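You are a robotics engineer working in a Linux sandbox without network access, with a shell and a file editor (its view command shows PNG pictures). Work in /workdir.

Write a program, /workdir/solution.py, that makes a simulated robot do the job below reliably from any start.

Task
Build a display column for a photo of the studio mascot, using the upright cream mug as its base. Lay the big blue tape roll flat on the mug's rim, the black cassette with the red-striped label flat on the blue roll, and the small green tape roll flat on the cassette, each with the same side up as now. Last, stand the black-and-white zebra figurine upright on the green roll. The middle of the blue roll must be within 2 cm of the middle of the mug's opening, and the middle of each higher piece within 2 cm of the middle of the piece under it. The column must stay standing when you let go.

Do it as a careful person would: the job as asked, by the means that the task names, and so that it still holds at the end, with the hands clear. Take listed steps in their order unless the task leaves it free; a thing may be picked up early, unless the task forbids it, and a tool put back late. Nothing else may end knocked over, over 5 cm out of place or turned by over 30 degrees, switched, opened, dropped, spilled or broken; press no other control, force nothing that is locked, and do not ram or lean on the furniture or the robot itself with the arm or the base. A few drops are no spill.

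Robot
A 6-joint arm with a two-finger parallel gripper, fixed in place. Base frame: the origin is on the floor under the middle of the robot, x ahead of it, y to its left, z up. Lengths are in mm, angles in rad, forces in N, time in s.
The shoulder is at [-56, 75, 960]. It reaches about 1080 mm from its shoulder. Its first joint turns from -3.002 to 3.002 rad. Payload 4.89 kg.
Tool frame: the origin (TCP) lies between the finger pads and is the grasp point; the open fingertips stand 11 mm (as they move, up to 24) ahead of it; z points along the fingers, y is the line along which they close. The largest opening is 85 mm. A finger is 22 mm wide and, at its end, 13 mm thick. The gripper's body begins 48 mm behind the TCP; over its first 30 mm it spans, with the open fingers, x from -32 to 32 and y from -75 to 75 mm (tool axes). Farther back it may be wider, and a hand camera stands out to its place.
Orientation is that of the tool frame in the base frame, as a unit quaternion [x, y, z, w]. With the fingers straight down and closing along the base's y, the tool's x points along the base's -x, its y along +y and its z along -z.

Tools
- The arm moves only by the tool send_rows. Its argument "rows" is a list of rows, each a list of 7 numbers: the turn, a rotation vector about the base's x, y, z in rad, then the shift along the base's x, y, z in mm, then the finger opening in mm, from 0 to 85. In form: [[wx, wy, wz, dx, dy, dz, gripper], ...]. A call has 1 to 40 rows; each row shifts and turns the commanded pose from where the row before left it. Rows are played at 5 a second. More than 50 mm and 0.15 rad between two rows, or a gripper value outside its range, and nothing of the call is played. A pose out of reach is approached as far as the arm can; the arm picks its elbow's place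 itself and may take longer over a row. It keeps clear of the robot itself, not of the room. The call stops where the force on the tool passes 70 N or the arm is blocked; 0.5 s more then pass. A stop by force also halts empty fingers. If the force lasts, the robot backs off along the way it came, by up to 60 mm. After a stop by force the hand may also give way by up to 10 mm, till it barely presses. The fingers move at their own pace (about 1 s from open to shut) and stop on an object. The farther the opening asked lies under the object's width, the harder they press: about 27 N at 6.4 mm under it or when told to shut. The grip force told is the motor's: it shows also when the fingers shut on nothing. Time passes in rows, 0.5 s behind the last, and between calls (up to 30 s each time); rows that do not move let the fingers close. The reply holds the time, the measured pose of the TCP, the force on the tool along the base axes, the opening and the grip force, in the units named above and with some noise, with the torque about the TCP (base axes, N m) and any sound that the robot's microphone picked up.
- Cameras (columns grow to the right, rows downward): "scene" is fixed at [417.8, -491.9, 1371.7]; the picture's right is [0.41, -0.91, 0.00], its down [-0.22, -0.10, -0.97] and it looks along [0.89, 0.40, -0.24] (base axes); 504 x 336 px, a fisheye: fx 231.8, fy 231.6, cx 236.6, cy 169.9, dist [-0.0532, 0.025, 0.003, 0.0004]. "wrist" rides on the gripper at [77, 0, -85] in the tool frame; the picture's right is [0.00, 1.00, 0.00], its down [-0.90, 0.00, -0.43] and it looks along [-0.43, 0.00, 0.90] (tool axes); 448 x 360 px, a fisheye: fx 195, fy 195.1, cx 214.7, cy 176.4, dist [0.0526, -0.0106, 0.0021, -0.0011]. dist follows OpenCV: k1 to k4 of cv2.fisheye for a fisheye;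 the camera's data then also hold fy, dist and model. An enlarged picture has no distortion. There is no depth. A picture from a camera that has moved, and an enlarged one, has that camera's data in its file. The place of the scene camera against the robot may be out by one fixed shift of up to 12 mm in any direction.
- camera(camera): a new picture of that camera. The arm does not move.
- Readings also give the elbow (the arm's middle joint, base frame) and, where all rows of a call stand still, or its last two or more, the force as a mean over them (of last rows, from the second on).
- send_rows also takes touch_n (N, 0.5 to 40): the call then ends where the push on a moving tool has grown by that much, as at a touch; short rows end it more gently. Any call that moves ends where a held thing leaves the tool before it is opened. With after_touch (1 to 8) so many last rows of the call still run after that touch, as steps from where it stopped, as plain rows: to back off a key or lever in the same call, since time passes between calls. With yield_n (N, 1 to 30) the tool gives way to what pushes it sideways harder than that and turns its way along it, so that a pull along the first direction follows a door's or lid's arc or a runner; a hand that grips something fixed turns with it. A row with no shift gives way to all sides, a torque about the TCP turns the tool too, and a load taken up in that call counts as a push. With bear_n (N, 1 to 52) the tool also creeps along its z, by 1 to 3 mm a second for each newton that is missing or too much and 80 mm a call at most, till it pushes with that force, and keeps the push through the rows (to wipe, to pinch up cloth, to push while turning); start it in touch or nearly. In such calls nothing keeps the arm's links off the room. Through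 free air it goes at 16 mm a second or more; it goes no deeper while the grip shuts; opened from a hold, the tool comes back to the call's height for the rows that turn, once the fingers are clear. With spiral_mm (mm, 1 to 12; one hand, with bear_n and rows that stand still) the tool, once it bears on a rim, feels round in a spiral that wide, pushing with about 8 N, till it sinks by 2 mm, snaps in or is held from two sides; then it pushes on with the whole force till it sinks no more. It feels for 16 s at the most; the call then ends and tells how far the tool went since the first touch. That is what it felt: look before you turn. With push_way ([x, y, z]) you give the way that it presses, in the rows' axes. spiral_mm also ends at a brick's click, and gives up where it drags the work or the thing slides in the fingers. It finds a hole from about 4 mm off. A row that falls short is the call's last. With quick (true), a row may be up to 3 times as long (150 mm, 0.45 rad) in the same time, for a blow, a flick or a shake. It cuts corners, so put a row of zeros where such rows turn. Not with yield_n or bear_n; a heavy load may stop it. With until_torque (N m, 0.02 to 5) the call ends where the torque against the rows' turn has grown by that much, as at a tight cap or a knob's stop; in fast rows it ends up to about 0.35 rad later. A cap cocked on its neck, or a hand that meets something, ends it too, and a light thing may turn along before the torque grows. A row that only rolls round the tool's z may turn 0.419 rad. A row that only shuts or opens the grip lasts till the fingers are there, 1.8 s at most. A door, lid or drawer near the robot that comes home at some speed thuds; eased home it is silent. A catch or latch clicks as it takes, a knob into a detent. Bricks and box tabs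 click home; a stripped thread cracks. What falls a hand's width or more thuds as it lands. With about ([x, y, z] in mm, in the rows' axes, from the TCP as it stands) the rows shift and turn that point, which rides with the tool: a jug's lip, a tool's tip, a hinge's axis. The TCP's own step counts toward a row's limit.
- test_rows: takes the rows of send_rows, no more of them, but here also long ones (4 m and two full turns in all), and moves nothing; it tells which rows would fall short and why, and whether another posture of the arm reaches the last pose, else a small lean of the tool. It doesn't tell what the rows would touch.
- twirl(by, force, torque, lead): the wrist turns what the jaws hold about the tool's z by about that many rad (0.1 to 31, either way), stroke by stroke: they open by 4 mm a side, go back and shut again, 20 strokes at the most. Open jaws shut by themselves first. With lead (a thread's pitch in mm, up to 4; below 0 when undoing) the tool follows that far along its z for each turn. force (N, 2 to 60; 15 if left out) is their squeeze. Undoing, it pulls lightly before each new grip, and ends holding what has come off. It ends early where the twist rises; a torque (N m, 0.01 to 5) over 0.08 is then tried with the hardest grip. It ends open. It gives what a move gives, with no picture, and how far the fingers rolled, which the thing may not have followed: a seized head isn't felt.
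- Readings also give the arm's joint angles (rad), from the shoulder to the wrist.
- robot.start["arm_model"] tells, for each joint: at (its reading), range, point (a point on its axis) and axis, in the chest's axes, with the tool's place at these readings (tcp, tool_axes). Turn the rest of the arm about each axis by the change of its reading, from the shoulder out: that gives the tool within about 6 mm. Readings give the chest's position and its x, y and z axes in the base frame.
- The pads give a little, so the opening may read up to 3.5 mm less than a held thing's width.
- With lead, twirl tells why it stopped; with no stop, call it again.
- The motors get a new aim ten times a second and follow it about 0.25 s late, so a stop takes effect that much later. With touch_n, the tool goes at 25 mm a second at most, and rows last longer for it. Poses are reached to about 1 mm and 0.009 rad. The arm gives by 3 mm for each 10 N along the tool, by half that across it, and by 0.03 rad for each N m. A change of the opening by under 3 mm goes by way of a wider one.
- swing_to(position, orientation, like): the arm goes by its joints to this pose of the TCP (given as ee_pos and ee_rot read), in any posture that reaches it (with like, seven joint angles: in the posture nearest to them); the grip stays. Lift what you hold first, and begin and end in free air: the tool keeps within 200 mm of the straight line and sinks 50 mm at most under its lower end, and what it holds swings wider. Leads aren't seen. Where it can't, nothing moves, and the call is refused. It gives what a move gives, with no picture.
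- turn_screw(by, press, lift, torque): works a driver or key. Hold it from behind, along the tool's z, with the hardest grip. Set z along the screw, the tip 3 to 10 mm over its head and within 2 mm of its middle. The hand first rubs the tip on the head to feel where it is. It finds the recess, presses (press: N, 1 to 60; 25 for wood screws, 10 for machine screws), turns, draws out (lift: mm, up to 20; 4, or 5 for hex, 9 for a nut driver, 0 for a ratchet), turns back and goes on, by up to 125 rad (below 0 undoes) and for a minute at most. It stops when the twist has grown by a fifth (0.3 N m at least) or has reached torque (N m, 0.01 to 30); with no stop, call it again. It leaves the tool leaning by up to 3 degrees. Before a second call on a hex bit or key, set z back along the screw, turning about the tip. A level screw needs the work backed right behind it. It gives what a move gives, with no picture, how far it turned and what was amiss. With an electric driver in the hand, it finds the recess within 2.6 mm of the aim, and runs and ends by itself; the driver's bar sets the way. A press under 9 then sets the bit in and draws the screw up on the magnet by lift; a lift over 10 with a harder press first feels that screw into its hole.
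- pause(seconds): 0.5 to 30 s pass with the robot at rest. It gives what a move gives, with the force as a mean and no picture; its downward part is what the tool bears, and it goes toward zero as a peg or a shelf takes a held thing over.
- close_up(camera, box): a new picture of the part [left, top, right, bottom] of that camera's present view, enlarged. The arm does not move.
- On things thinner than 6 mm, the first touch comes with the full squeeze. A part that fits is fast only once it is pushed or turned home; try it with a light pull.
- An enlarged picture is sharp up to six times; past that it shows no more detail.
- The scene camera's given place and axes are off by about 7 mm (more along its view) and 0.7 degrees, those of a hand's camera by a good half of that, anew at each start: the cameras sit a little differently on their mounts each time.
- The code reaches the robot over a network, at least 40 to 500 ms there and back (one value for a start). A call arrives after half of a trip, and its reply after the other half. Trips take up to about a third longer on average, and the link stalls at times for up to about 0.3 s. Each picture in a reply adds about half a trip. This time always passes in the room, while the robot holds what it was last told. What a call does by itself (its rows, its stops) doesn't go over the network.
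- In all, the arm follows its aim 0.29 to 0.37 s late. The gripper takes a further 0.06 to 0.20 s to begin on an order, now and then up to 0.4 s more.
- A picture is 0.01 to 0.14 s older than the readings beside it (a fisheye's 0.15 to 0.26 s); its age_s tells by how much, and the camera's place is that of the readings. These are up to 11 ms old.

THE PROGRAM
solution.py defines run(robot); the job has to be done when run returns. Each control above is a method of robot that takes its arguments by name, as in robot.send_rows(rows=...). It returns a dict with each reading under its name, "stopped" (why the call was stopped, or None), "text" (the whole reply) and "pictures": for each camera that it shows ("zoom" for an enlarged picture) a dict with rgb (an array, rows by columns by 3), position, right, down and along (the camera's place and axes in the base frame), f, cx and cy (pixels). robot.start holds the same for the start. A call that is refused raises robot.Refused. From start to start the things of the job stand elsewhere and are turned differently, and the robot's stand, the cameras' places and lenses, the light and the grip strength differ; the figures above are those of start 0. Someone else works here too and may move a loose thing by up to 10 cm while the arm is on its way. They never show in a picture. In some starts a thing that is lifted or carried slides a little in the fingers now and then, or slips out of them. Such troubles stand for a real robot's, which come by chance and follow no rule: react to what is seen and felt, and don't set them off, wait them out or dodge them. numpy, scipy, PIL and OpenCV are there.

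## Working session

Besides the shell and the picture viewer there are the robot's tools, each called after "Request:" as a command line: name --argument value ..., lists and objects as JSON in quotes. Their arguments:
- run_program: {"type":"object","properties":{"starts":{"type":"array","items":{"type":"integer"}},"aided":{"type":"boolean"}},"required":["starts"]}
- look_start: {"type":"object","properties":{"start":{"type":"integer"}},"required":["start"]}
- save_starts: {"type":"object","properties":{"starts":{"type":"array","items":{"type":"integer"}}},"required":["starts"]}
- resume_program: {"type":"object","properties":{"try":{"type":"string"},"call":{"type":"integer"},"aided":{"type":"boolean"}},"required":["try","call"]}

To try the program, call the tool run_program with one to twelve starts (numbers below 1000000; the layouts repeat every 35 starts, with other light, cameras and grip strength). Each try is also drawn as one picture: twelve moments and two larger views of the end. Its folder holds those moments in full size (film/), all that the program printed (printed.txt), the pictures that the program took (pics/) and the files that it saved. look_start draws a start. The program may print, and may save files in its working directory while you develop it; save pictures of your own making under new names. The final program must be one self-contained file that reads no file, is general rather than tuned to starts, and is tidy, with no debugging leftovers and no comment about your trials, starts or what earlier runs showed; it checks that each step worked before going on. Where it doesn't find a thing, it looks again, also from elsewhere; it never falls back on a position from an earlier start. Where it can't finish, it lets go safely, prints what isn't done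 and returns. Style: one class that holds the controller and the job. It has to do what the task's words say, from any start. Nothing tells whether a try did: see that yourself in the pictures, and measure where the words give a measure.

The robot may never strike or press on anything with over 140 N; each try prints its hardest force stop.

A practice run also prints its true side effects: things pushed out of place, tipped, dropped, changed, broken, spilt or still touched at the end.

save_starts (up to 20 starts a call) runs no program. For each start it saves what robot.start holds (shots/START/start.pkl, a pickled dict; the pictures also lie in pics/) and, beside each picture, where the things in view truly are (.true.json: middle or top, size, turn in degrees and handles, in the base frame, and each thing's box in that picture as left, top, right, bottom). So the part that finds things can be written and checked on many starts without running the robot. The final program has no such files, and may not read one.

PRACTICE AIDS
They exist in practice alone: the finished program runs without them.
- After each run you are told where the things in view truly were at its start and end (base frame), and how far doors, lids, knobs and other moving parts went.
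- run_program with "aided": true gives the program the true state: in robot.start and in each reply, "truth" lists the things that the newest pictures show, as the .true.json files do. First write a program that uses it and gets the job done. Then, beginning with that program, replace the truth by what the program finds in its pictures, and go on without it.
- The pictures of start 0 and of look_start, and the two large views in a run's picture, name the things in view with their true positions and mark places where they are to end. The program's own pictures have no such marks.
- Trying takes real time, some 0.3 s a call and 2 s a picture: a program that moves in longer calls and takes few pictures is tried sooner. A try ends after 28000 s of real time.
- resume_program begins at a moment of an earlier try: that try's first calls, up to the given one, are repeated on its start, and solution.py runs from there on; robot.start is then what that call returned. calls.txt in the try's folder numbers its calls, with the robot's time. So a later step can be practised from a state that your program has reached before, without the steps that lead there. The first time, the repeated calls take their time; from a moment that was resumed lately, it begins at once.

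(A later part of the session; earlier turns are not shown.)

View /workdir/pics/sheet_scene_0.png

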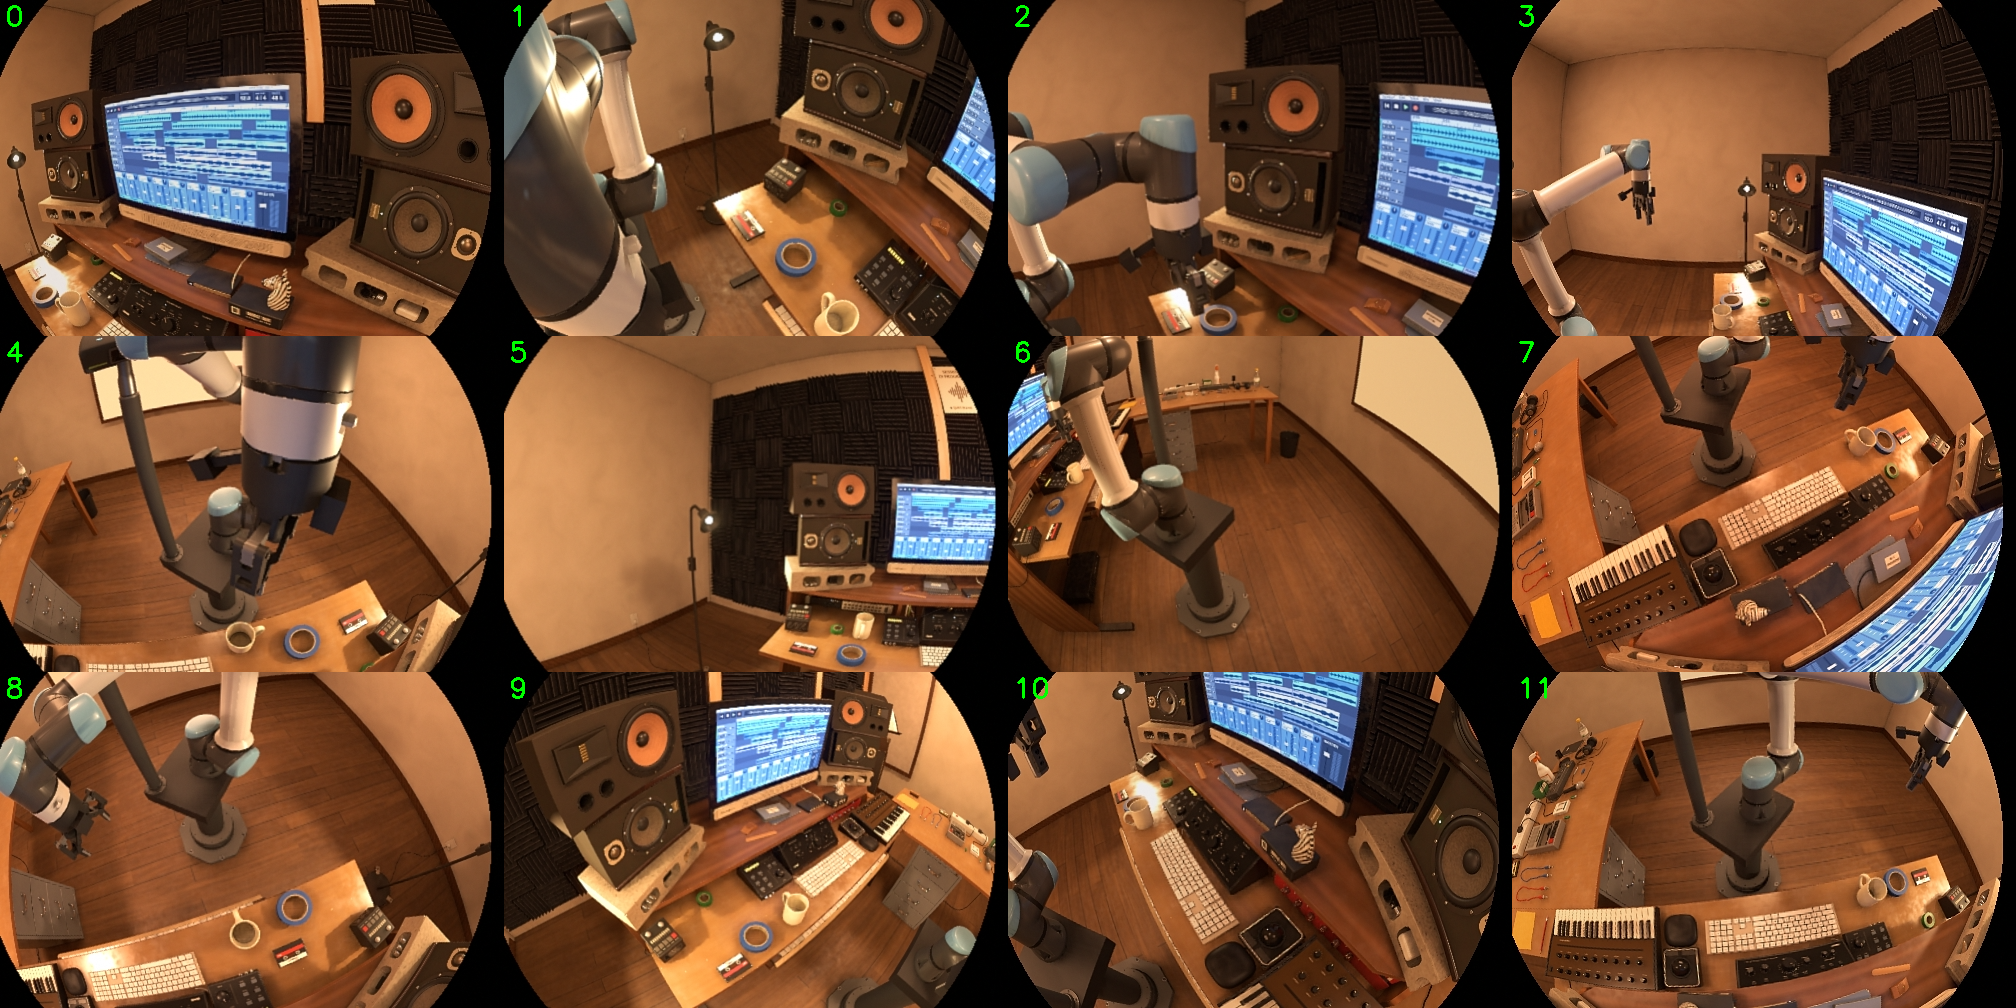

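View /workdir/pics/sheet_wrist_0.png

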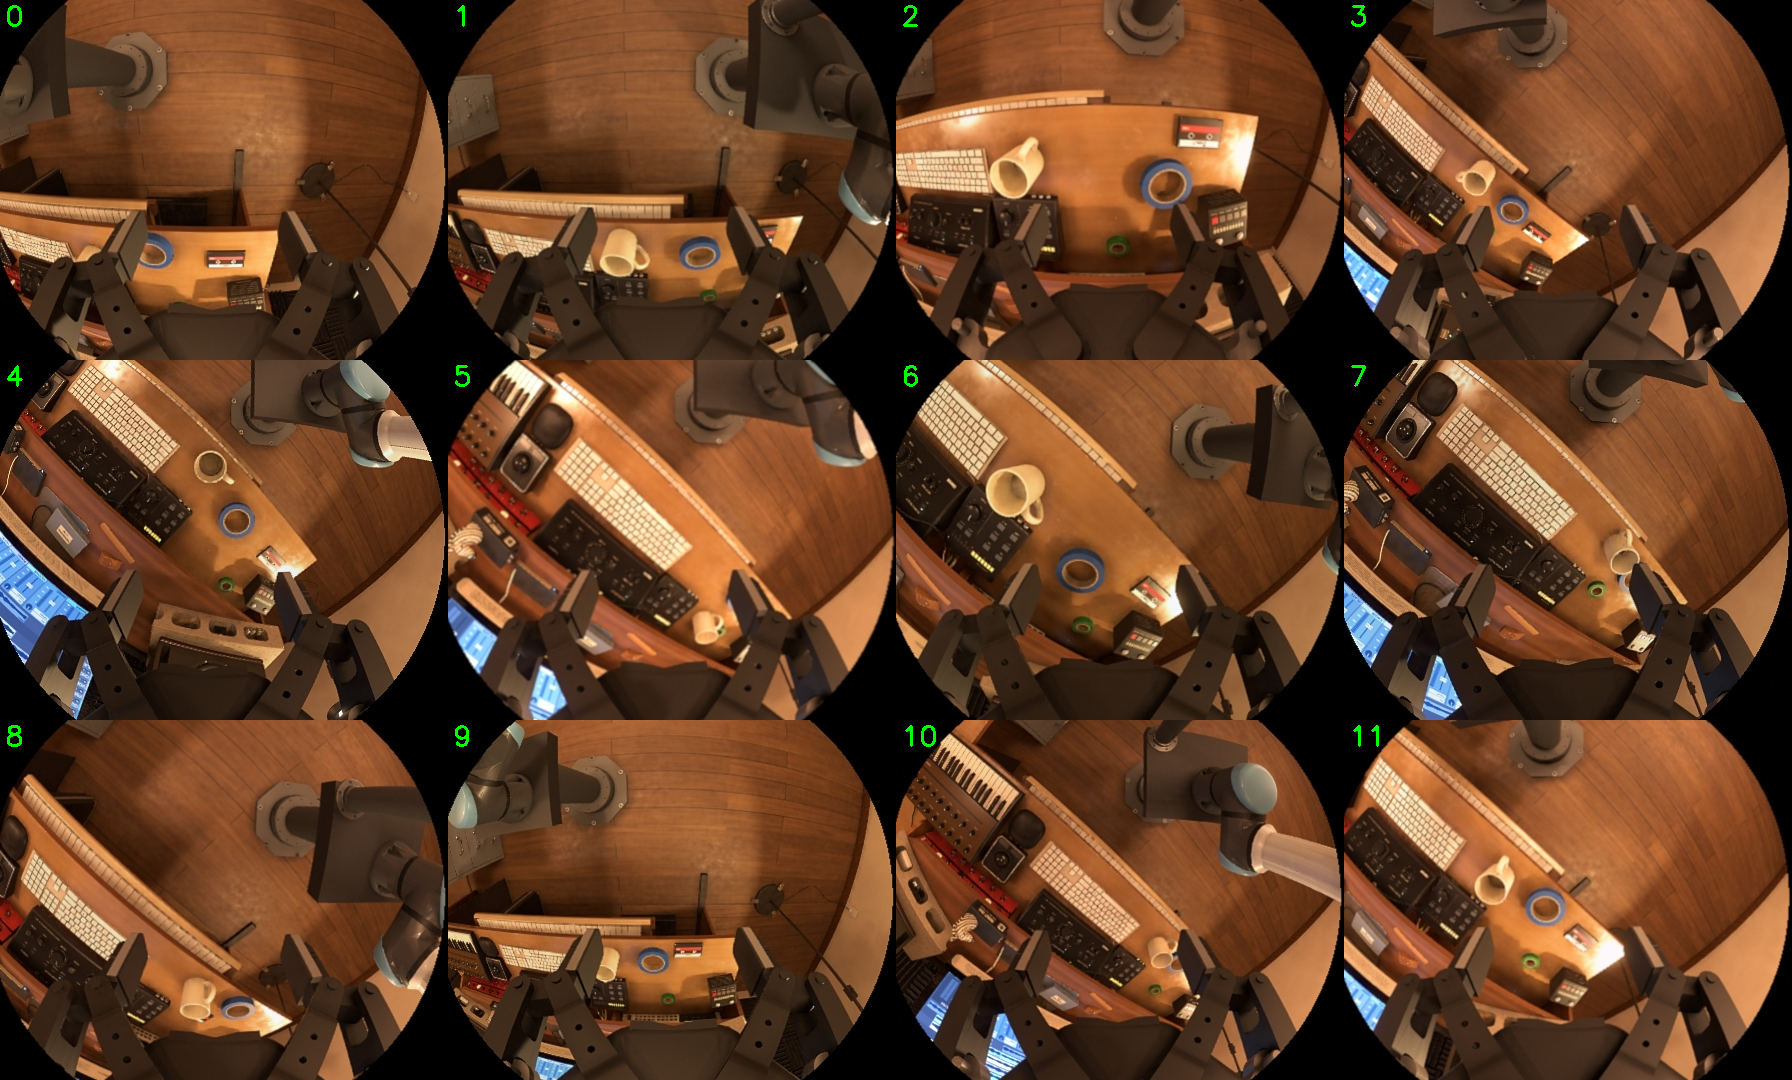

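View /workdir/pics/sheet_scene_12.png

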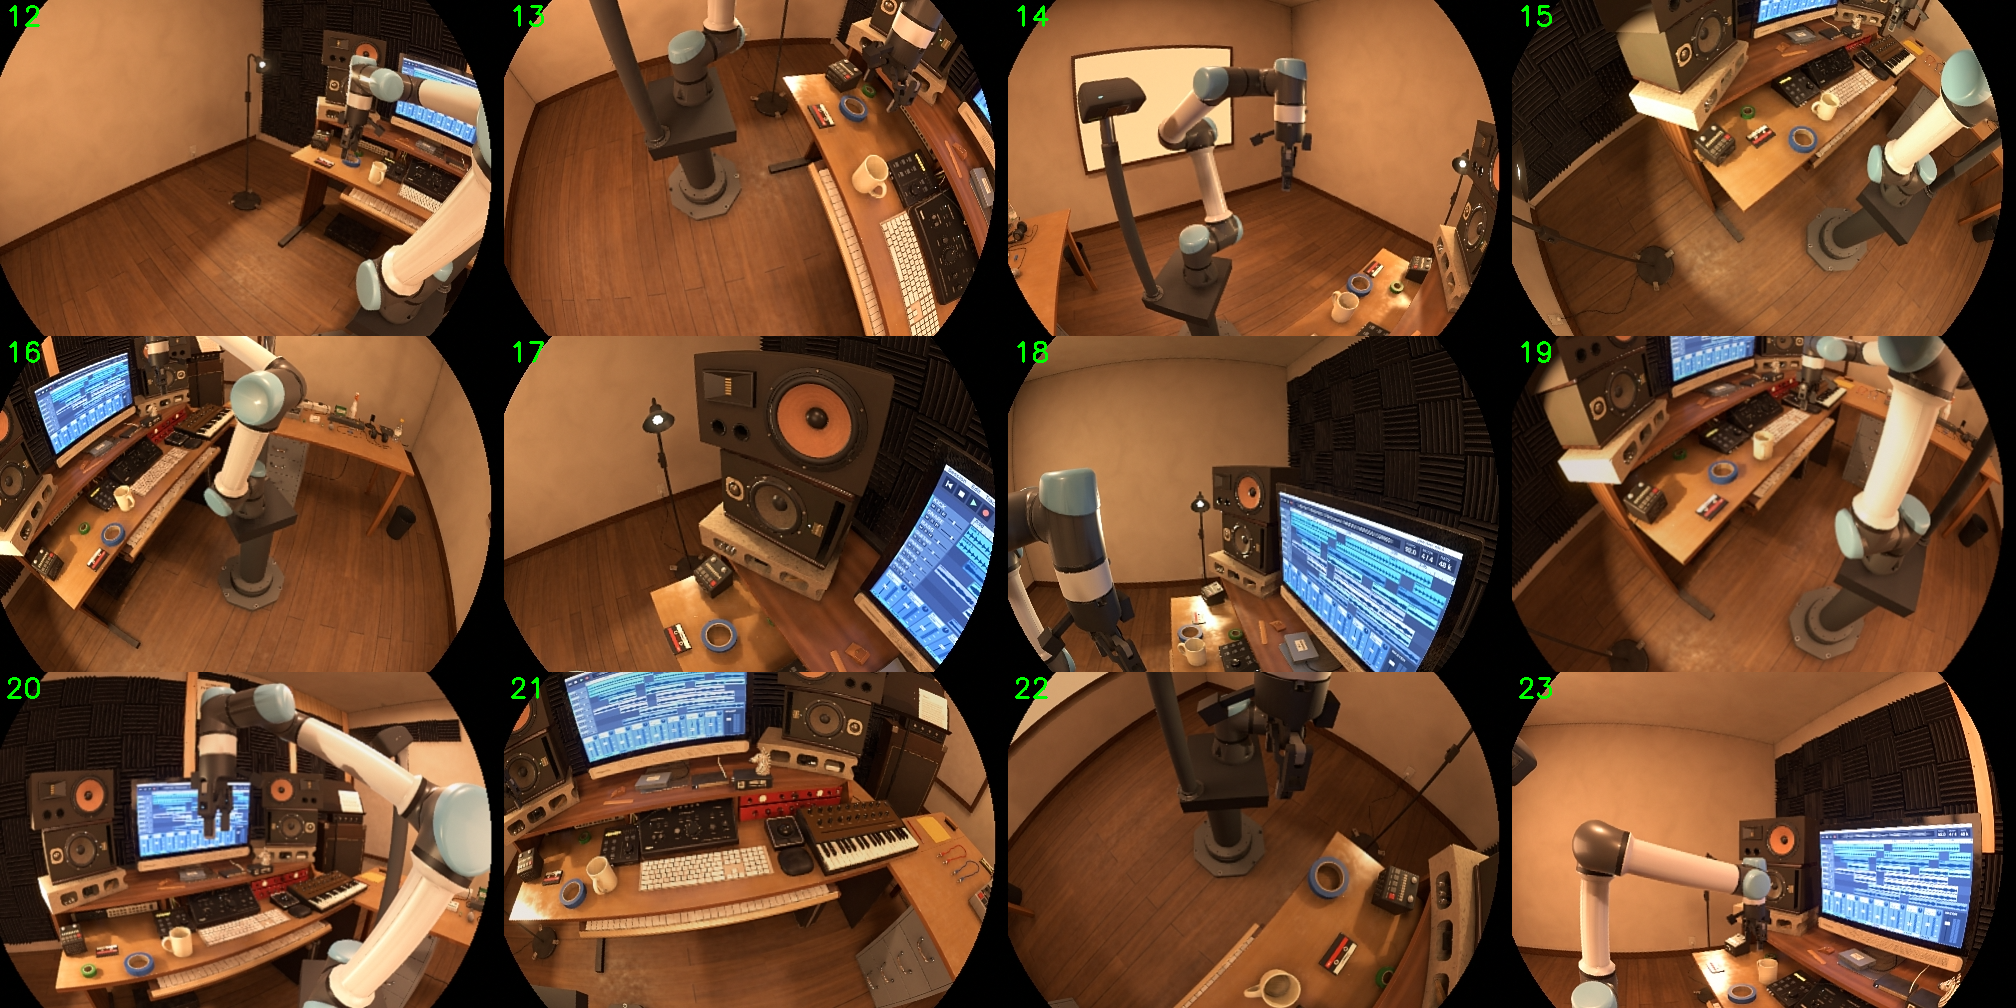

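View /workdir/pics/sheet_wrist_12.png

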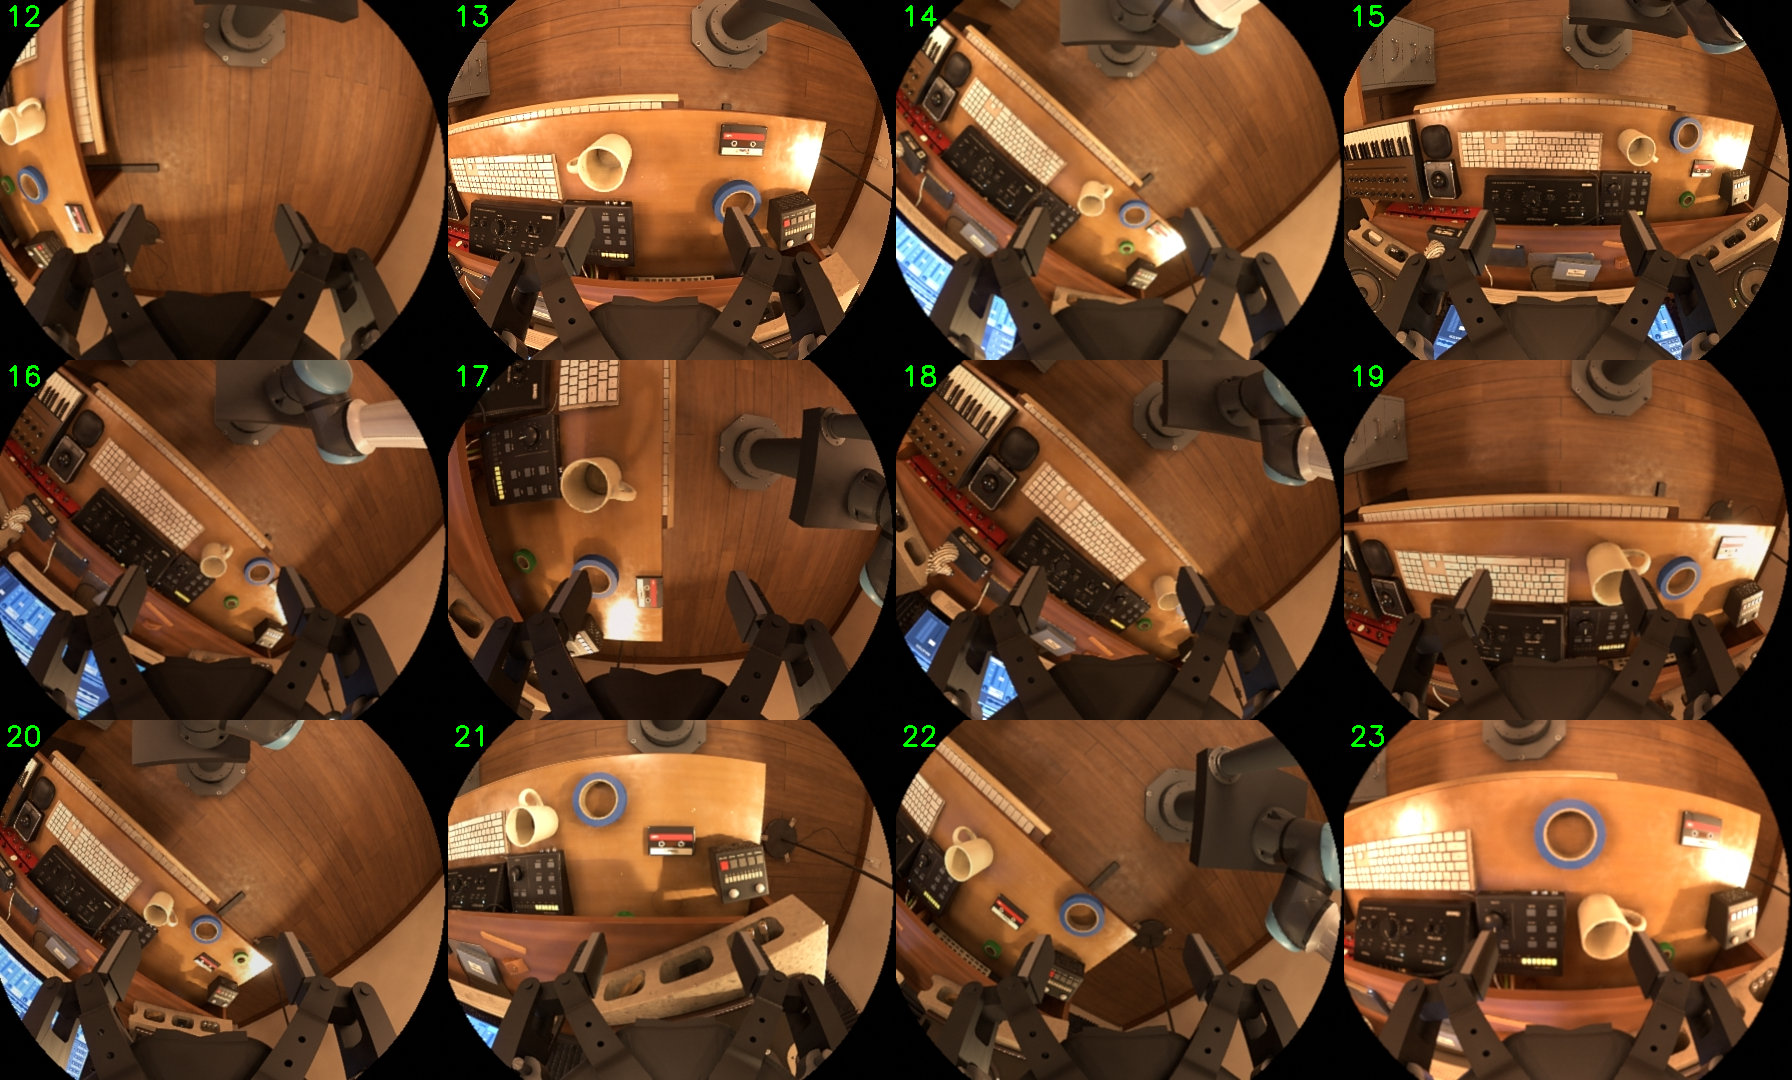

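View /workdir/pics/sheet_scene_24.png

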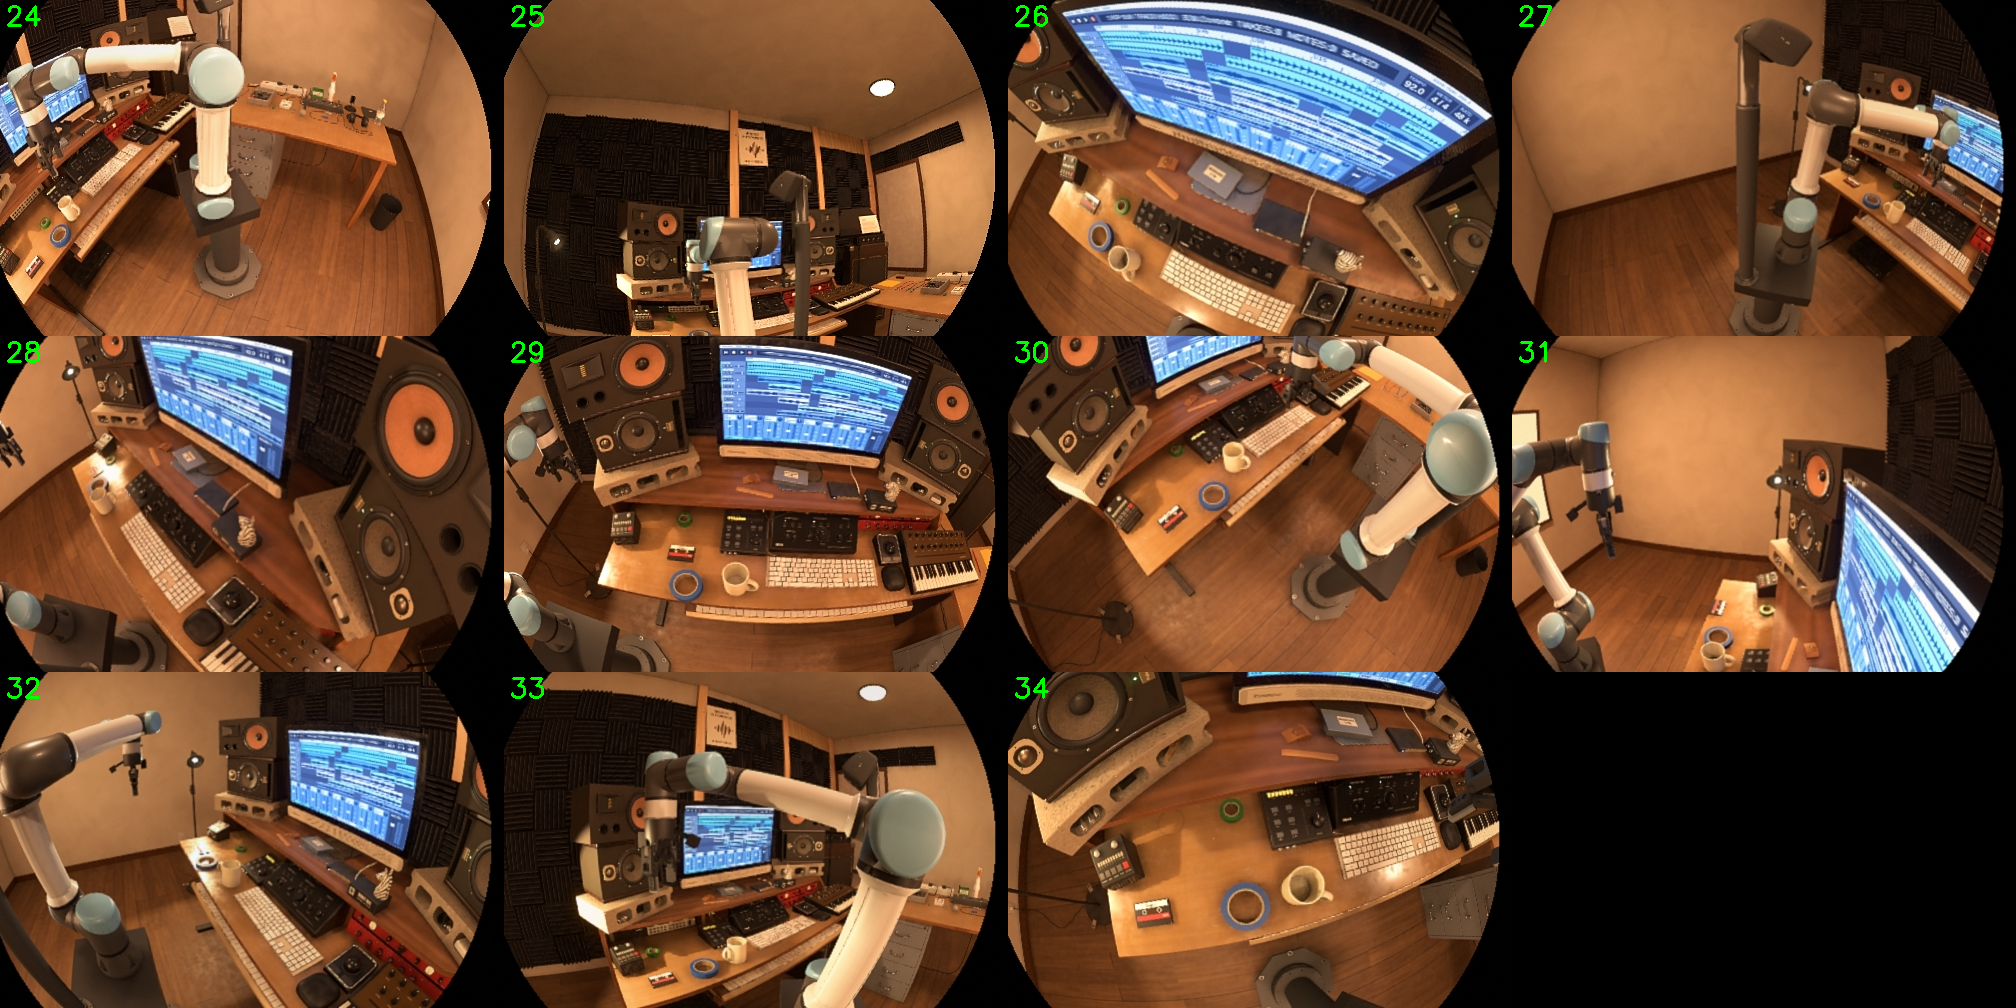

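View /workdir/pics/sheet_wrist_24.png

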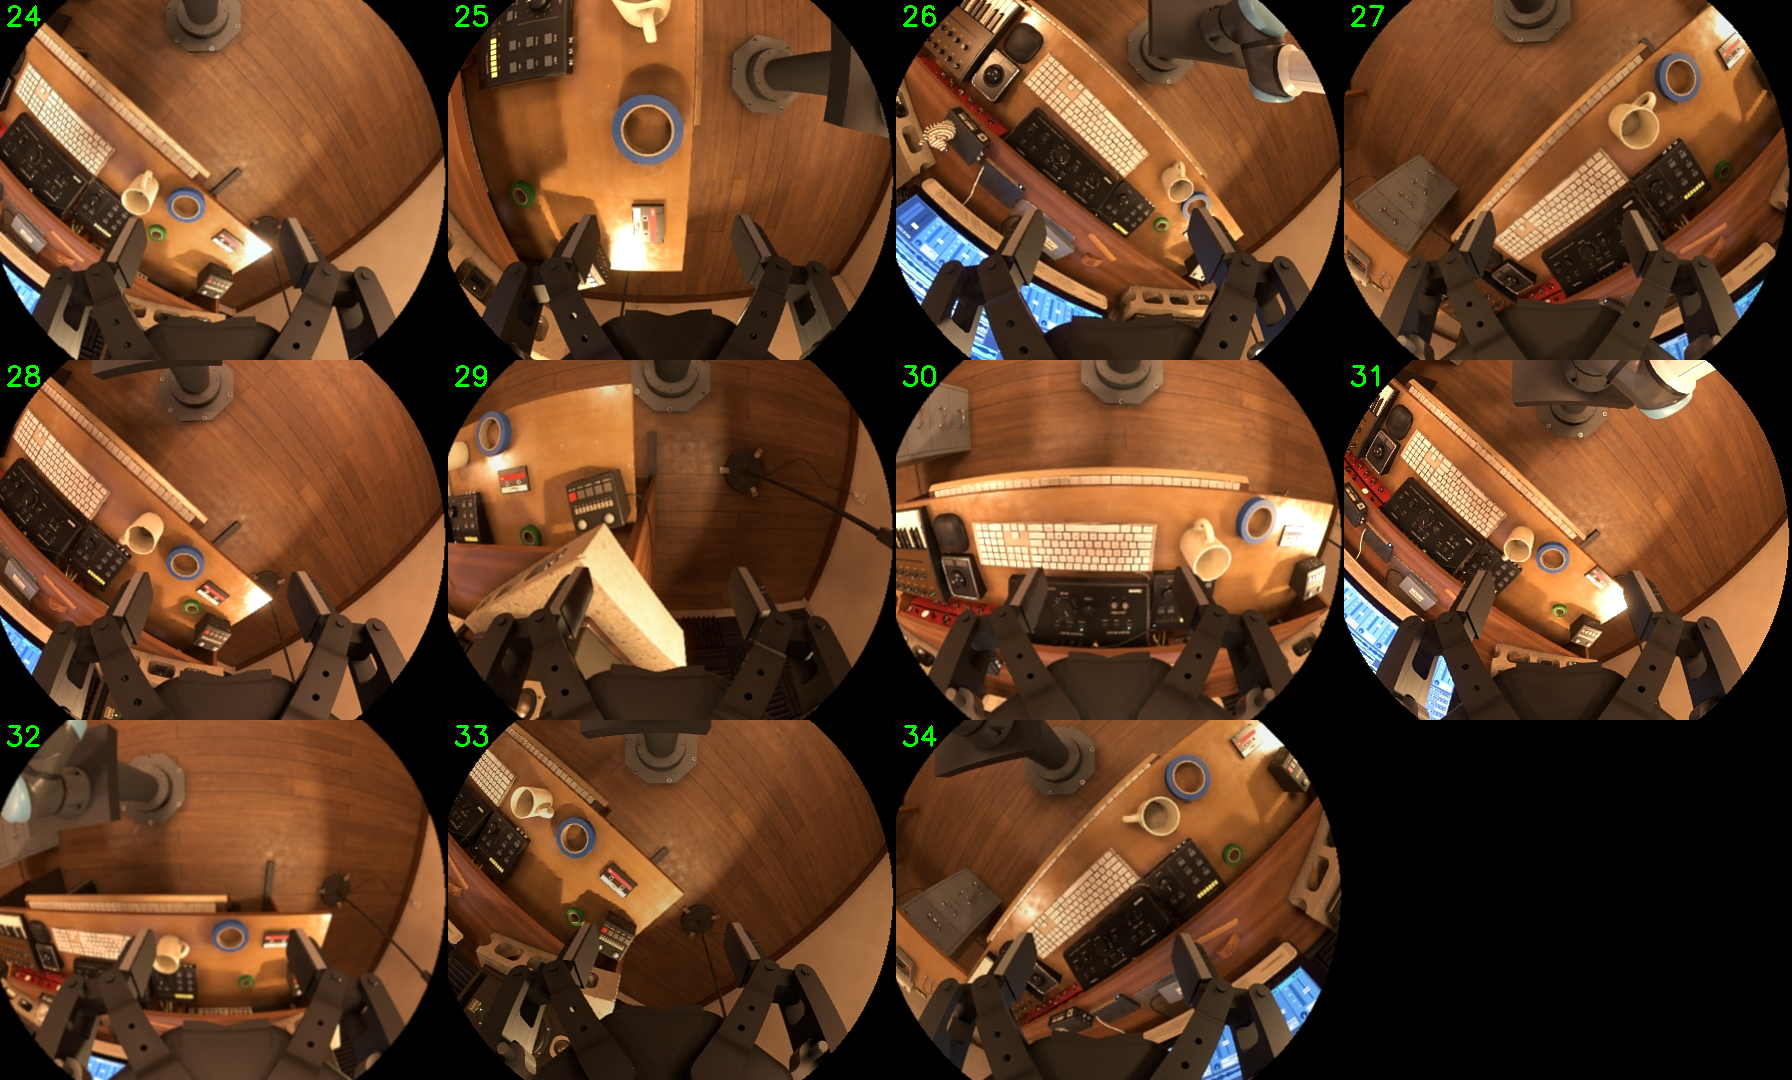

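```bash
cd /workdir; cat > tab3.py <<'E'
import pickle, json, numpy as np
names=['mug','masking tape','cassette','insulating tape']
def R(a): a=np.radians(a); return np.array([[np.cos(a),-np.sin(a)],[np.sin(a),np.cos(a)]])
TT={}
for s in range(35):
    T={}
    for c in('scene','wrist'):
        for t in json.load(open(f'shots/{s}/pics/000_{c}.true.json'))['things']: T.setdefault(t['name'],t)
    TT[s]=T
fixed={'zebra figurine':dict(p=np.array([783.,-415.]),t=None)}
pose={}
for it in range(4):
  for s,T in TT.items():
    th=(T['cassette']['yaw']+90+180)%360-180
    if s not in pose:
        for n in T:
            if n in fixed:
                pose[s]=(th,np.array(T[n]['centre'][:2])-R(th)@fixed[n]['p']);break
    if s in pose:
        for n in T:
            if n not in names and n not in fixed:
                fixed[n]=dict(p=R(-th)@(np.array(T[n]['centre'][:2])-pose[s][1]),t=T[n],th=th)
for s in range(35):
    if s not in pose: print(s,'?');continue
    th,t=pose[s]; z=R(th)@fixed['zebra figurine']['p']+t
    D=lambda p:np.round(R(-th)@(np.array(p[:2])-t)).astype(int)
    d=pickle.load(open(f'shots/{s}/start.pkl','rb'))
    print(s,th,'robot',D([0,0]),'J1',D([60,0]),'zdist',round(np.hypot(*(z-[60,0]))),'ee',D(d['ee_pos']),round(d['ee_pos'][2]),*[f"{n[:4]}{D(TT[s][n]['centre'])}" for n in names if n in TT[s]])
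for n,f in fixed.items():
    if f['t'] and 'key' not in n: print(n,np.round(f['p']),f['t']['centre'][2],f['t'].get('size'),f['t'].get('yaw',0)-f['th'],f['t'].get('foot_top_z'))
pickle.dump(pose,open('pose.pkl','wb'))
print({(s:=None) or str({k:v for k,v in pickle.load(open(f'shots/{i}/start.pkl','rb'))['pictures']['wrist'].items() if k in('f','cx','cy','dist','fy')}) for i in range(35)})
E
python3 tab3.py
```

```text
0 0.0 robot [0 0] J1 [60  0] zdist 834 ee [214 484] 1072 mug[552 143] mask[512 324] cass[544 517] insu[820 365]
1 ?
2 0.0 robot [ -1 501] J1 [ 59 501] zdist 1167 ee [498 316] 1085 mug[547 146] mask[614 438] cass[499 501] insu[802 336]
3 -45.0 robot [   0 -200] J1 [  42 -158] zdist 784 ee [202 229] 1279 mug[504 164] mask[539 341] cass[563 474] insu[695 328]
4 -45.0 robot [ 50 150] J1 [ 92 192] zdist 920 ee [524 158] 1299 mug[503 148] mask[569 308] cass[579 510] insu[769 475]
5 -45.0 robot [   0 -200] J1 [  42 -158] zdist 784 ee [ 457 -168] 1212 mug[687 291] mask[539 310] cass[528 498] insu[712 402]
6 -45.0 robot [-51 550] J1 [ -8 593] zdist 1281 ee [463 247] 1098 mug[577 139] mask[647 337] cass[578 514] insu[797 472]
7 -45.0 robot [ -50 -200] J1 [  -8 -158] zdist 831 ee [497 -76] 1221 mug[502 173] mask[543 322] cass[559 464] insu[663 269]
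8 -45.0 robot [-150  250] J1 [-108  292] zdist 1137 ee [210 -49] 1104 mug[506 197] mask[510 370] cass[643 308]
9 0.0 robot [-100 -100] J1 [ -40 -100] zdist 881 ee [110 348] 1239 mug[542 145] mask[540 310] cass[495 434] insu[782 367]
10 -45.0 robot [   0 -200] J1 [  42 -158] zdist 784 ee [ 381 -273] 1310 mug[528 149] mask[540 291] cass[493 435] insu[726 368]
11 -45.0 robot [  49 -200] J1 [  91 -158] zdist 738 ee [359 205] 1214 mug[522 157] mask[518 315] cass[525 474] insu[711 424]
12 ?
13 0.0 robot [ 50 651] J1 [110 651] zdist 1260 ee [487 261] 1086 mug[533 147] mask[654 435] cass[507 429] insu[802 518]
14 -45.0 robot [   0 -200] J1 [  42 -158] zdist 784 ee [316  25] 1299 mug[525 163] mask[504 327] cass[497 468] insu[644 438]
15 0.0 robot [ 49 150] J1 [109 150] zdist 879 ee [490 -94] 1251 mug[560 130] mask[518 302] cass[634 414] insu[756 378]
16 -45.0 robot [  -1 -150] J1 [  41 -107] zdist 803 ee [380 -77] 1303 mug[556 113] mask[511 286] cass[498 417] insu[691 330]
17 -90.0 robot [-101  101] J1 [-101  161] zdist 1055 ee [453 189] 1087 mug[548 169] mask[608 389] cass[480 439] insu[803 354]
18 -45.0 robot [ -50 -200] J1 [  -8 -158] zdist 831 ee [ 430 -238] 1248 mug[536 161] mask[540 310] cass[589 437] insu[738 269]
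19 0.0 robot [-101  300] J1 [-41 300] zdist 1091 ee [402   6] 1046 mug[523 117] mask[588 294] cass[512 444] insu[830 301]
20 -45.0 robot [   0 -200] J1 [  42 -158] zdist 784 ee [252  95] 1310 mug[540 148] mask[509 313] cass[633 435] insu[517 513]
21 0.0 robot [ 49 450] J1 [109 450] zdist 1097 ee [653 429] 1135 mug[560 151] mask[544 295] cass[637 443] insu[842 328]
22 -45.0 robot [-51 650] J1 [ -9 693] zdist 1361 ee [329 436] 1142 mug[552 190] mask[503 502] cass[649 356] insu[818 379]
23 0.0 robot [0 0] J1 [60  0] zdist 834 ee [581 184] 1046 mug[689 277] mask[544 201] cass[520 458] insu[811 435]
24 -45.0 robot [ -51 -250] J1 [  -8 -208] zdist 818 ee [284 175] 1211 mug[535 158] mask[514 290] cass[532 491] insu[673 296]
25 -90.0 robot [-101  100] J1 [-101  160] zdist 1055 ee [500 308] 1039 mug[526 109] mask[525 292] cass[530 489] insu[810 420]
26 -45.0 robot [  50 -150] J1 [  92 -107] zdist 756 ee [ 524 -141] 1301 mug[516 135] mask[535 303] cass[619 435] insu[680 275]
27 45.0 robot [-101  299] J1 [-58 257] zdist 1077 ee [422  -2] 1145 mug[512 129] mask[526 277] cass[575 477] insu[845 268]
28 -45.0 robot [  49 -200] J1 [  91 -158] zdist 738 ee [306 217] 1215 mug[538 168] mask[541 326] cass[572 473] insu[669 465]
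29 0.0 robot [150 750] J1 [210 750] zdist 1298 ee [662 713] 1135 mug[521 112] mask[505 293] cass[633 338] insu[786 358]
30 0.0 robot [-101    0] J1 [-41   0] zdist 923 ee [455 -69] 1087 mug[554 121] mask[513 281] cass[556 449] insu[814 245]
31 -45.0 robot [  -1 -150] J1 [  41 -107] zdist 803 ee [325  61] 1291 mug[570 112] mask[533 236] cass[480 422] insu[701 436]
32 0.0 robot [  -1 -150] J1 [  59 -150] zdist 771 ee [223 268] 1215 mug[552 130] mask[515 309] cass[537 468] insu[739 380]
33 -45.0 robot [ 50 150] J1 [ 92 192] zdist 920 ee [382 484] 1237 mug[531 173] mask[540 310] cass[556 482] insu[754 454]
34 45.0 robot [  0 100] J1 [42 57] zdist 879 ee [514  40] 1215 mug[531 146] mask[529 289] cass[556 518] insu[774 270]
controller volume knob [ 697. -170.] 877.0 None 45.0 None
space bar [ 536. -106.] 807.0 None 45.0 None
controller phones knob [ 699. -119.] 875.0 None 45.0 None
interface link button [674. 172.] 836.0 None 45.0 None
interface mute button [673. 136.] 836.0 None 45.0 None
interface cut button [705. 171.] 842.0 None 45.0 None
interface phase button [704. 135.] 842.0 None 45.0 None
interface 48v button [735. 170.] 848.0 None 45.0 None
interface level dial [688.  69.] 846.0 None 45.0 None
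wooden shim [795.  85.] 973.0 [130.0, 18.0, 3.0] -104.0 [972.0, 975.0]
computer [939. -98.] 1221.0 [651.0, 250.0, 498.0] -90.0 [972.0, 1470.0]
pocket tuner [810. 476.] 1013.0 [40.0, 36.0, 38.0] -59.0 [994.0, 1032.0]
jack adapter [763. 550.] 1000.0 [13.0, 11.0, 48.0] -60.0 [994.0, 1005.0]
wooden wedge [850. 369.] 1006.0 [12.0, 62.0, 25.0] -130.0 [994.0, 1019.0]
concrete block [892. 519.] 1018.0 [397.0, 260.0, 92.0] -62.0 [972.0, 1064.0]
recorder record button [671. 542.] 875.0 None 0.0 None
recorder play button [667. 560.] 875.0 None 0.0 None
active speaker [937. 520.] 1184.0 [330.0, 246.0, 240.0] -68.0 [1064.0, 1304.0]
recorder check button [663. 578.] 875.0 None 0.0 None
recorder new button [659. 596.] 875.0 None 0.0 None
interface pad button [735. 134.] 848.0 None 0.0 None
interface input button [741.  81.] 850.0 None 0.0 None
audio interface [731. 112.] 830.0 [164.0, 170.0, 60.0] -91.0 [800.0, 860.0]
recorder power button [656. 614.] 875.0 None 0.0 None
portable recorder [688. 583.] 848.0 [104.0, 100.0, 96.0] -78.0 [800.0, 896.0]
passive speaker [903. 529.] 1411.0 [382.0, 220.0, 215.0] -64.0 [1304.0, 1519.0]
controller trim a knob [693. -37.] 869.0 None -45.0 None
leather pick pouch [854.  98.] 982.0 [36.0, 62.0, 19.0] -172.0 [972.0, 991.0]
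{"{'f': 195.0, 'cx': 214.7, 'cy': 176.4, 'fy': 195.1, 'dist': array([ 0.0526, -0.0106,  0.0021, -0.0011])}"}
```

```bash
cd /workdir; mkdir -p dev; cat > dev/explib.py <<'E'
import numpy as np, pickle, time
from scipy.spatial.transform import Rotation as Rot
LOG=[]
def keep(tag,r):
    LOG.append((tag,r)); pickle.dump(LOG,open('log.pkl','wb'))
def tool(yaw,tilt=0,roll=0):
    return (Rot.from_euler('z',yaw,degrees=True)*Rot.from_euler('y',-tilt,degrees=True)*Rot.from_quat([0,1,0,0])*Rot.from_euler('z',roll,degrees=True))
class X:
    def __init__(s,robot):
        s.r=robot; s.last=robot.start; s.p=np.array(robot.start['ee_pos'],float); s.R=Rot.from_quat(robot.start['ee_rot']); s.g=85
        keep('start',robot.start)
    def go(s,p=None,R=None,g=None,step=40,tag='go',hold=2,**kw):
        p=s.p if p is None else np.array(p,float); R=s.R if R is None else R
        if g is not None: s.g=g
        d=p-s.p; w=(R*s.R.inv()).as_rotvec()
        n=int(max(1,np.ceil(np.linalg.norm(d)/step),np.ceil(np.linalg.norm(w)/0.13)))
        rows=[[*map(float,w/n),*map(float,d/n),s.g]]*n+[[0,0,0,0,0,0,s.g]]*hold
        t=time.time()
        r=s.r.send_rows(rows=rows,**kw); s.last=r
        print(tag,p,'real %.1f'%(time.time()-t),list(r.get('pictures',{})),'\n',r['text'])
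        s.p,s.R=p,R
        if r['stopped']: s.p=np.array(r['ee_pos'],float); s.R=Rot.from_quat(r['ee_rot'])
        keep(tag,r); return r
    def cam(s,c='wrist',tag='cam'):
        r=s.r.camera(camera=c); keep(tag,r); return r
    def zoom(s,box,c='wrist',tag='zoom'):
        t=time.time(); r=s.r.close_up(camera=c,box=box); keep(tag,r); print('zoom',box,time.time()-t,{k:(v if k!='rgb' else v.shape) for k,v in r['pictures']['zoom'].items()},r['text']); return r
E
cat dev/explib.py > solution.py; cat >> solution.py <<'E'
def run(robot):
    x=X(robot)
    print([a for a in dir(robot)])
    x.go([450,330,1100],tool(0))
    x.zoom([100,60,324,240]); x.zoom([0,0,448,360]); x.zoom([180,120,255,180])
    r=x.cam(); print(r['text'],list(r))
    x.go([520,330,1100],tool(0,20))
    x.go([520,330,1000],tool(0,20))
    x.go([500,300,1150],tool(0,45))
    x.go([500,0,1150],tool(0,45))
    x.go([500,-300,1200],tool(0,45))
    x.go([600,-400,1200],tool(0,30))
    x.zoom([140,100,300,230])
    x.zoom([0,0,504,336],'scene')
    r=robot.test_rows(rows=[[0,0,0,600,0,0,85]]); print(r)
    r=robot.pause(seconds=1); print(r)
    r=robot.swing_to(position=[550,-300,1200],orientation=list(tool(0,30).as_quat())); print(r)
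E
```

```text
(no output)
```

Request:
run_program --starts '[0]' --aided true

```text
start 0: the program ran to its end; ended at 19 s after 16 calls; force stops 0; side effects: none; picture: runs/004_start0/film.png
truly, at the start (base frame, mm): masking tape middle [512.0, 324.0, 812.0], turned 163.0 degrees; mug middle [552.0, 143.0, 847.0], turned 124.0 degrees; cassette middle [544.0, 517.0, 804.0], turned -90.0 degrees; insulating tape middle [820.0, 365.0, 809.0], turned 70.0 degrees; zebra figurine middle [783.0, -415.0, 1056.0], turned -112.0 degrees
truly, at the end (base frame, mm): masking tape middle [512.0, 324.0, 812.0], turned 163.0 degrees; mug middle [552.0, 143.0, 847.0], turned 124.0 degrees; cassette middle [544.0, 517.0, 804.0], turned -90.0 degrees; insulating tape middle [820.0, 365.0, 809.0], turned 70.0 degrees; zebra figurine middle [783.0, -415.0, 1056.0], turned -112.0 degrees; direct box middle [777.0, -390.0, 992.0], turned -95.0 degrees; controller cue knob middle [698.0, -279.0, 876.0], turned to 160.0 degrees (shut 0.0, open 270.0); slim hard drive middle [828.0, -248.0, 980.0], turned -90.0 degrees; controller talk level knob middle [695.0, -237.0, 873.0], turned to 100.0 degrees (shut 0.0, open 270.0); controller volume knob middle [697.0, -171.0, 877.0], turned to 100.0 degrees (shut 0.0, open 270.0); pgdn key middle [586.0, -300.0, 812.0], slid to -0.0 (shut 0.0, open 2.0); pgup key middle [604.0, -301.0, 814.0], slid to -0.0 (shut 0.0, open 2.0); end key middle [587.0, -281.0, 812.0], slid to -0.0 (shut 0.0, open 2.0); pad 7 key middle [585.0, -323.0, 812.0], slid to -0.0 (shut 0.0, open 2.0); home key middle [605.0, -282.0, 814.0], slid to -0.0 (shut 0.0, open 2.0); pad 4 key middle [567.0, -323.0, 810.0], slid to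 -0.0 (shut 0.0, open 2.0)
truly, parts that move: piano c 2 key turns from 0 (shut) to 3 (open) degrees: -0 at the start, -0 to -0 on the way, -0 at the end; piano d 2 key turns from 0 (shut) to 3 (open) degrees: -0 at the start, -0 to -0 on the way, -0 at the end; piano e 2 key turns from 0 (shut) to 3 (open) degrees: -0 at the start, -0 to -0 on the way, -0 at the end; piano f 2 key turns from 0 (shut) to 3 (open) degrees: -0 at the start, -0 to -0 on the way, -0 at the end; piano g 2 key turns from 0 (shut) to 3 (open) degrees: -0 at the start, -0 to -0 on the way, -0 at the end; piano a 2 key turns from 0 (shut) to 3 (open) degrees: -0 at the start, -0 to -0 on the way, -0 at the end; piano b 2 key turns from 0 (shut) to 3 (open) degrees: -0 at the start, -0 to -0 on the way, -0 at the end; interface level dial turns from 0 (shut) to 270 (open) degrees: 130 at the start, 130 to 130 on the way, 130 at the end
z': [800.0, 825.0]}, {'name': 'mug', 'centre': [552.0, 143.0, 847.0], 'size': [116.0, 78.0, 95.0], 'yaw': 124.0, 'tilt': 0, 'foot_top_z': [800.0, 895.0], 'handles': [[522.0, 187.0, 855.0]]}, {'name': 'cassette', 'centre': [544.0, 517.0, 804.0], 'size': [100.0, 64.0, 9.0], 'yaw': -90.0, 'tilt': 0, 'foot_top_z': [800.0, 809.0]}, {'name': 'insulating tape', 'centre': [820.0, 365.0, 809.0], 'size': [62.0, 62.0, 19.0], 'yaw': 70.0, 'tilt': 0, 'foot_top_z': [800.0, 819.0]}, {'name': 'zebra figurine', 'centre': [783.0, -415.0, 1056.0], 'size': [71.0, 46.0, 87.0], 'yaw': -112.0, 'tilt': 0, 'foot_top_z': [1013.0, 1100.0]}, {'name': 'ground lift switch', 'centre': [762.0, -324.0, 988.0], 'moves': 'turns', 'axis': [1.0, -0.09, 0.0], 'pivot': [762.0, -326.0, 988.0], 'now': -0.0, 'shut_open': [0.0, 24.0]}, {'name': 'direct box', 'centre': [777.0, -390.0, 992.0], 'size': [124.0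, 76.0, 41.0], 'yaw': -95.0, 'tilt': 0, 'foot_top_z': [972.0, 1013.0]}, {'name': 'controller cue knob', 'centre': [698.0, -279.0, 876.0], 'handles': [[697.0, -279.0, 877.0]], 'moves': 'turns', 'axis': [0.63, -0.01, -0.78], 'pivot': [703.0, -279.0, 870.0], 'now': 160.0, 'shut_open': [0.0, 270.0]}, {'name': 'slim hard drive', 'centre': [828.0, -248.0, 980.0], 'size': [125.0, 80.0, 17.0], 'yaw': -90.0, 'tilt': 0, 'foot_top_z': [972.0, 989.0]}, {'name': 'controller talk level knob', 'centre': [695.0, -237.0, 873.0], 'handles': [[694.0, -237.0, 874.0]], 'moves': 'turns', 'axis': [0.63, -0.01, -0.78], 'pivot': [699.0, -237.0, 867.0], 'now': 100.0, 'shut_open': [0.0, 270.0]}, {'name': 'controller volume knob', 'centre': [697.0, -171.0, 877.0], 'handles': [[696.0, -171.0, 879.0]], 'moves': 'turns', 'axis': [0.63, -0.01, -0.78], 'pivot': [703.0, -171.0, 870.0], 'now': 100.0, 'shut_open': [0.0, 270.0]}, {'name': 'pgdn key', 'centre': [586.0, -300.0, 812.0], 'moves': 'slides', 'axis': [0.09, 0.0, -1.0], 'now': -0.0, 'shut_open': [0.0, 2.0]}, {'name': 'pgup key', 'centre': [604.0, -301.0, 814.0], 'moves': 'slides', 'axis': [0.09, 0.0, -1.0], 'now': -0.0, 'shut_open': [0.0, 2.0]}, {'name': 'end key', 'centre': [587.0, -281.0, 812.0], 'moves': 'slides', 'axis': [0.09, 0.0, -1.0], 'now': -0.0, 'shut_open': [0.0, 2.0]}, {'name': 'pad 7 key', 'centre': [585.0, -323.0, 812.0], 'moves': 'slides', 'axis': [0.09, 0.0, -1.0], 'now': -0.0, 'shut_open': [0.0, 2.0]}, {'name': 'home key', 'centre': [605.0, -282.0, 814.0], 'moves': 'slides', 'axis': [0.09, 0.0, -1.0], 'now': -0.0, 'shut_open': [0.0, 2.0]}], 'pictures': {}}
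```

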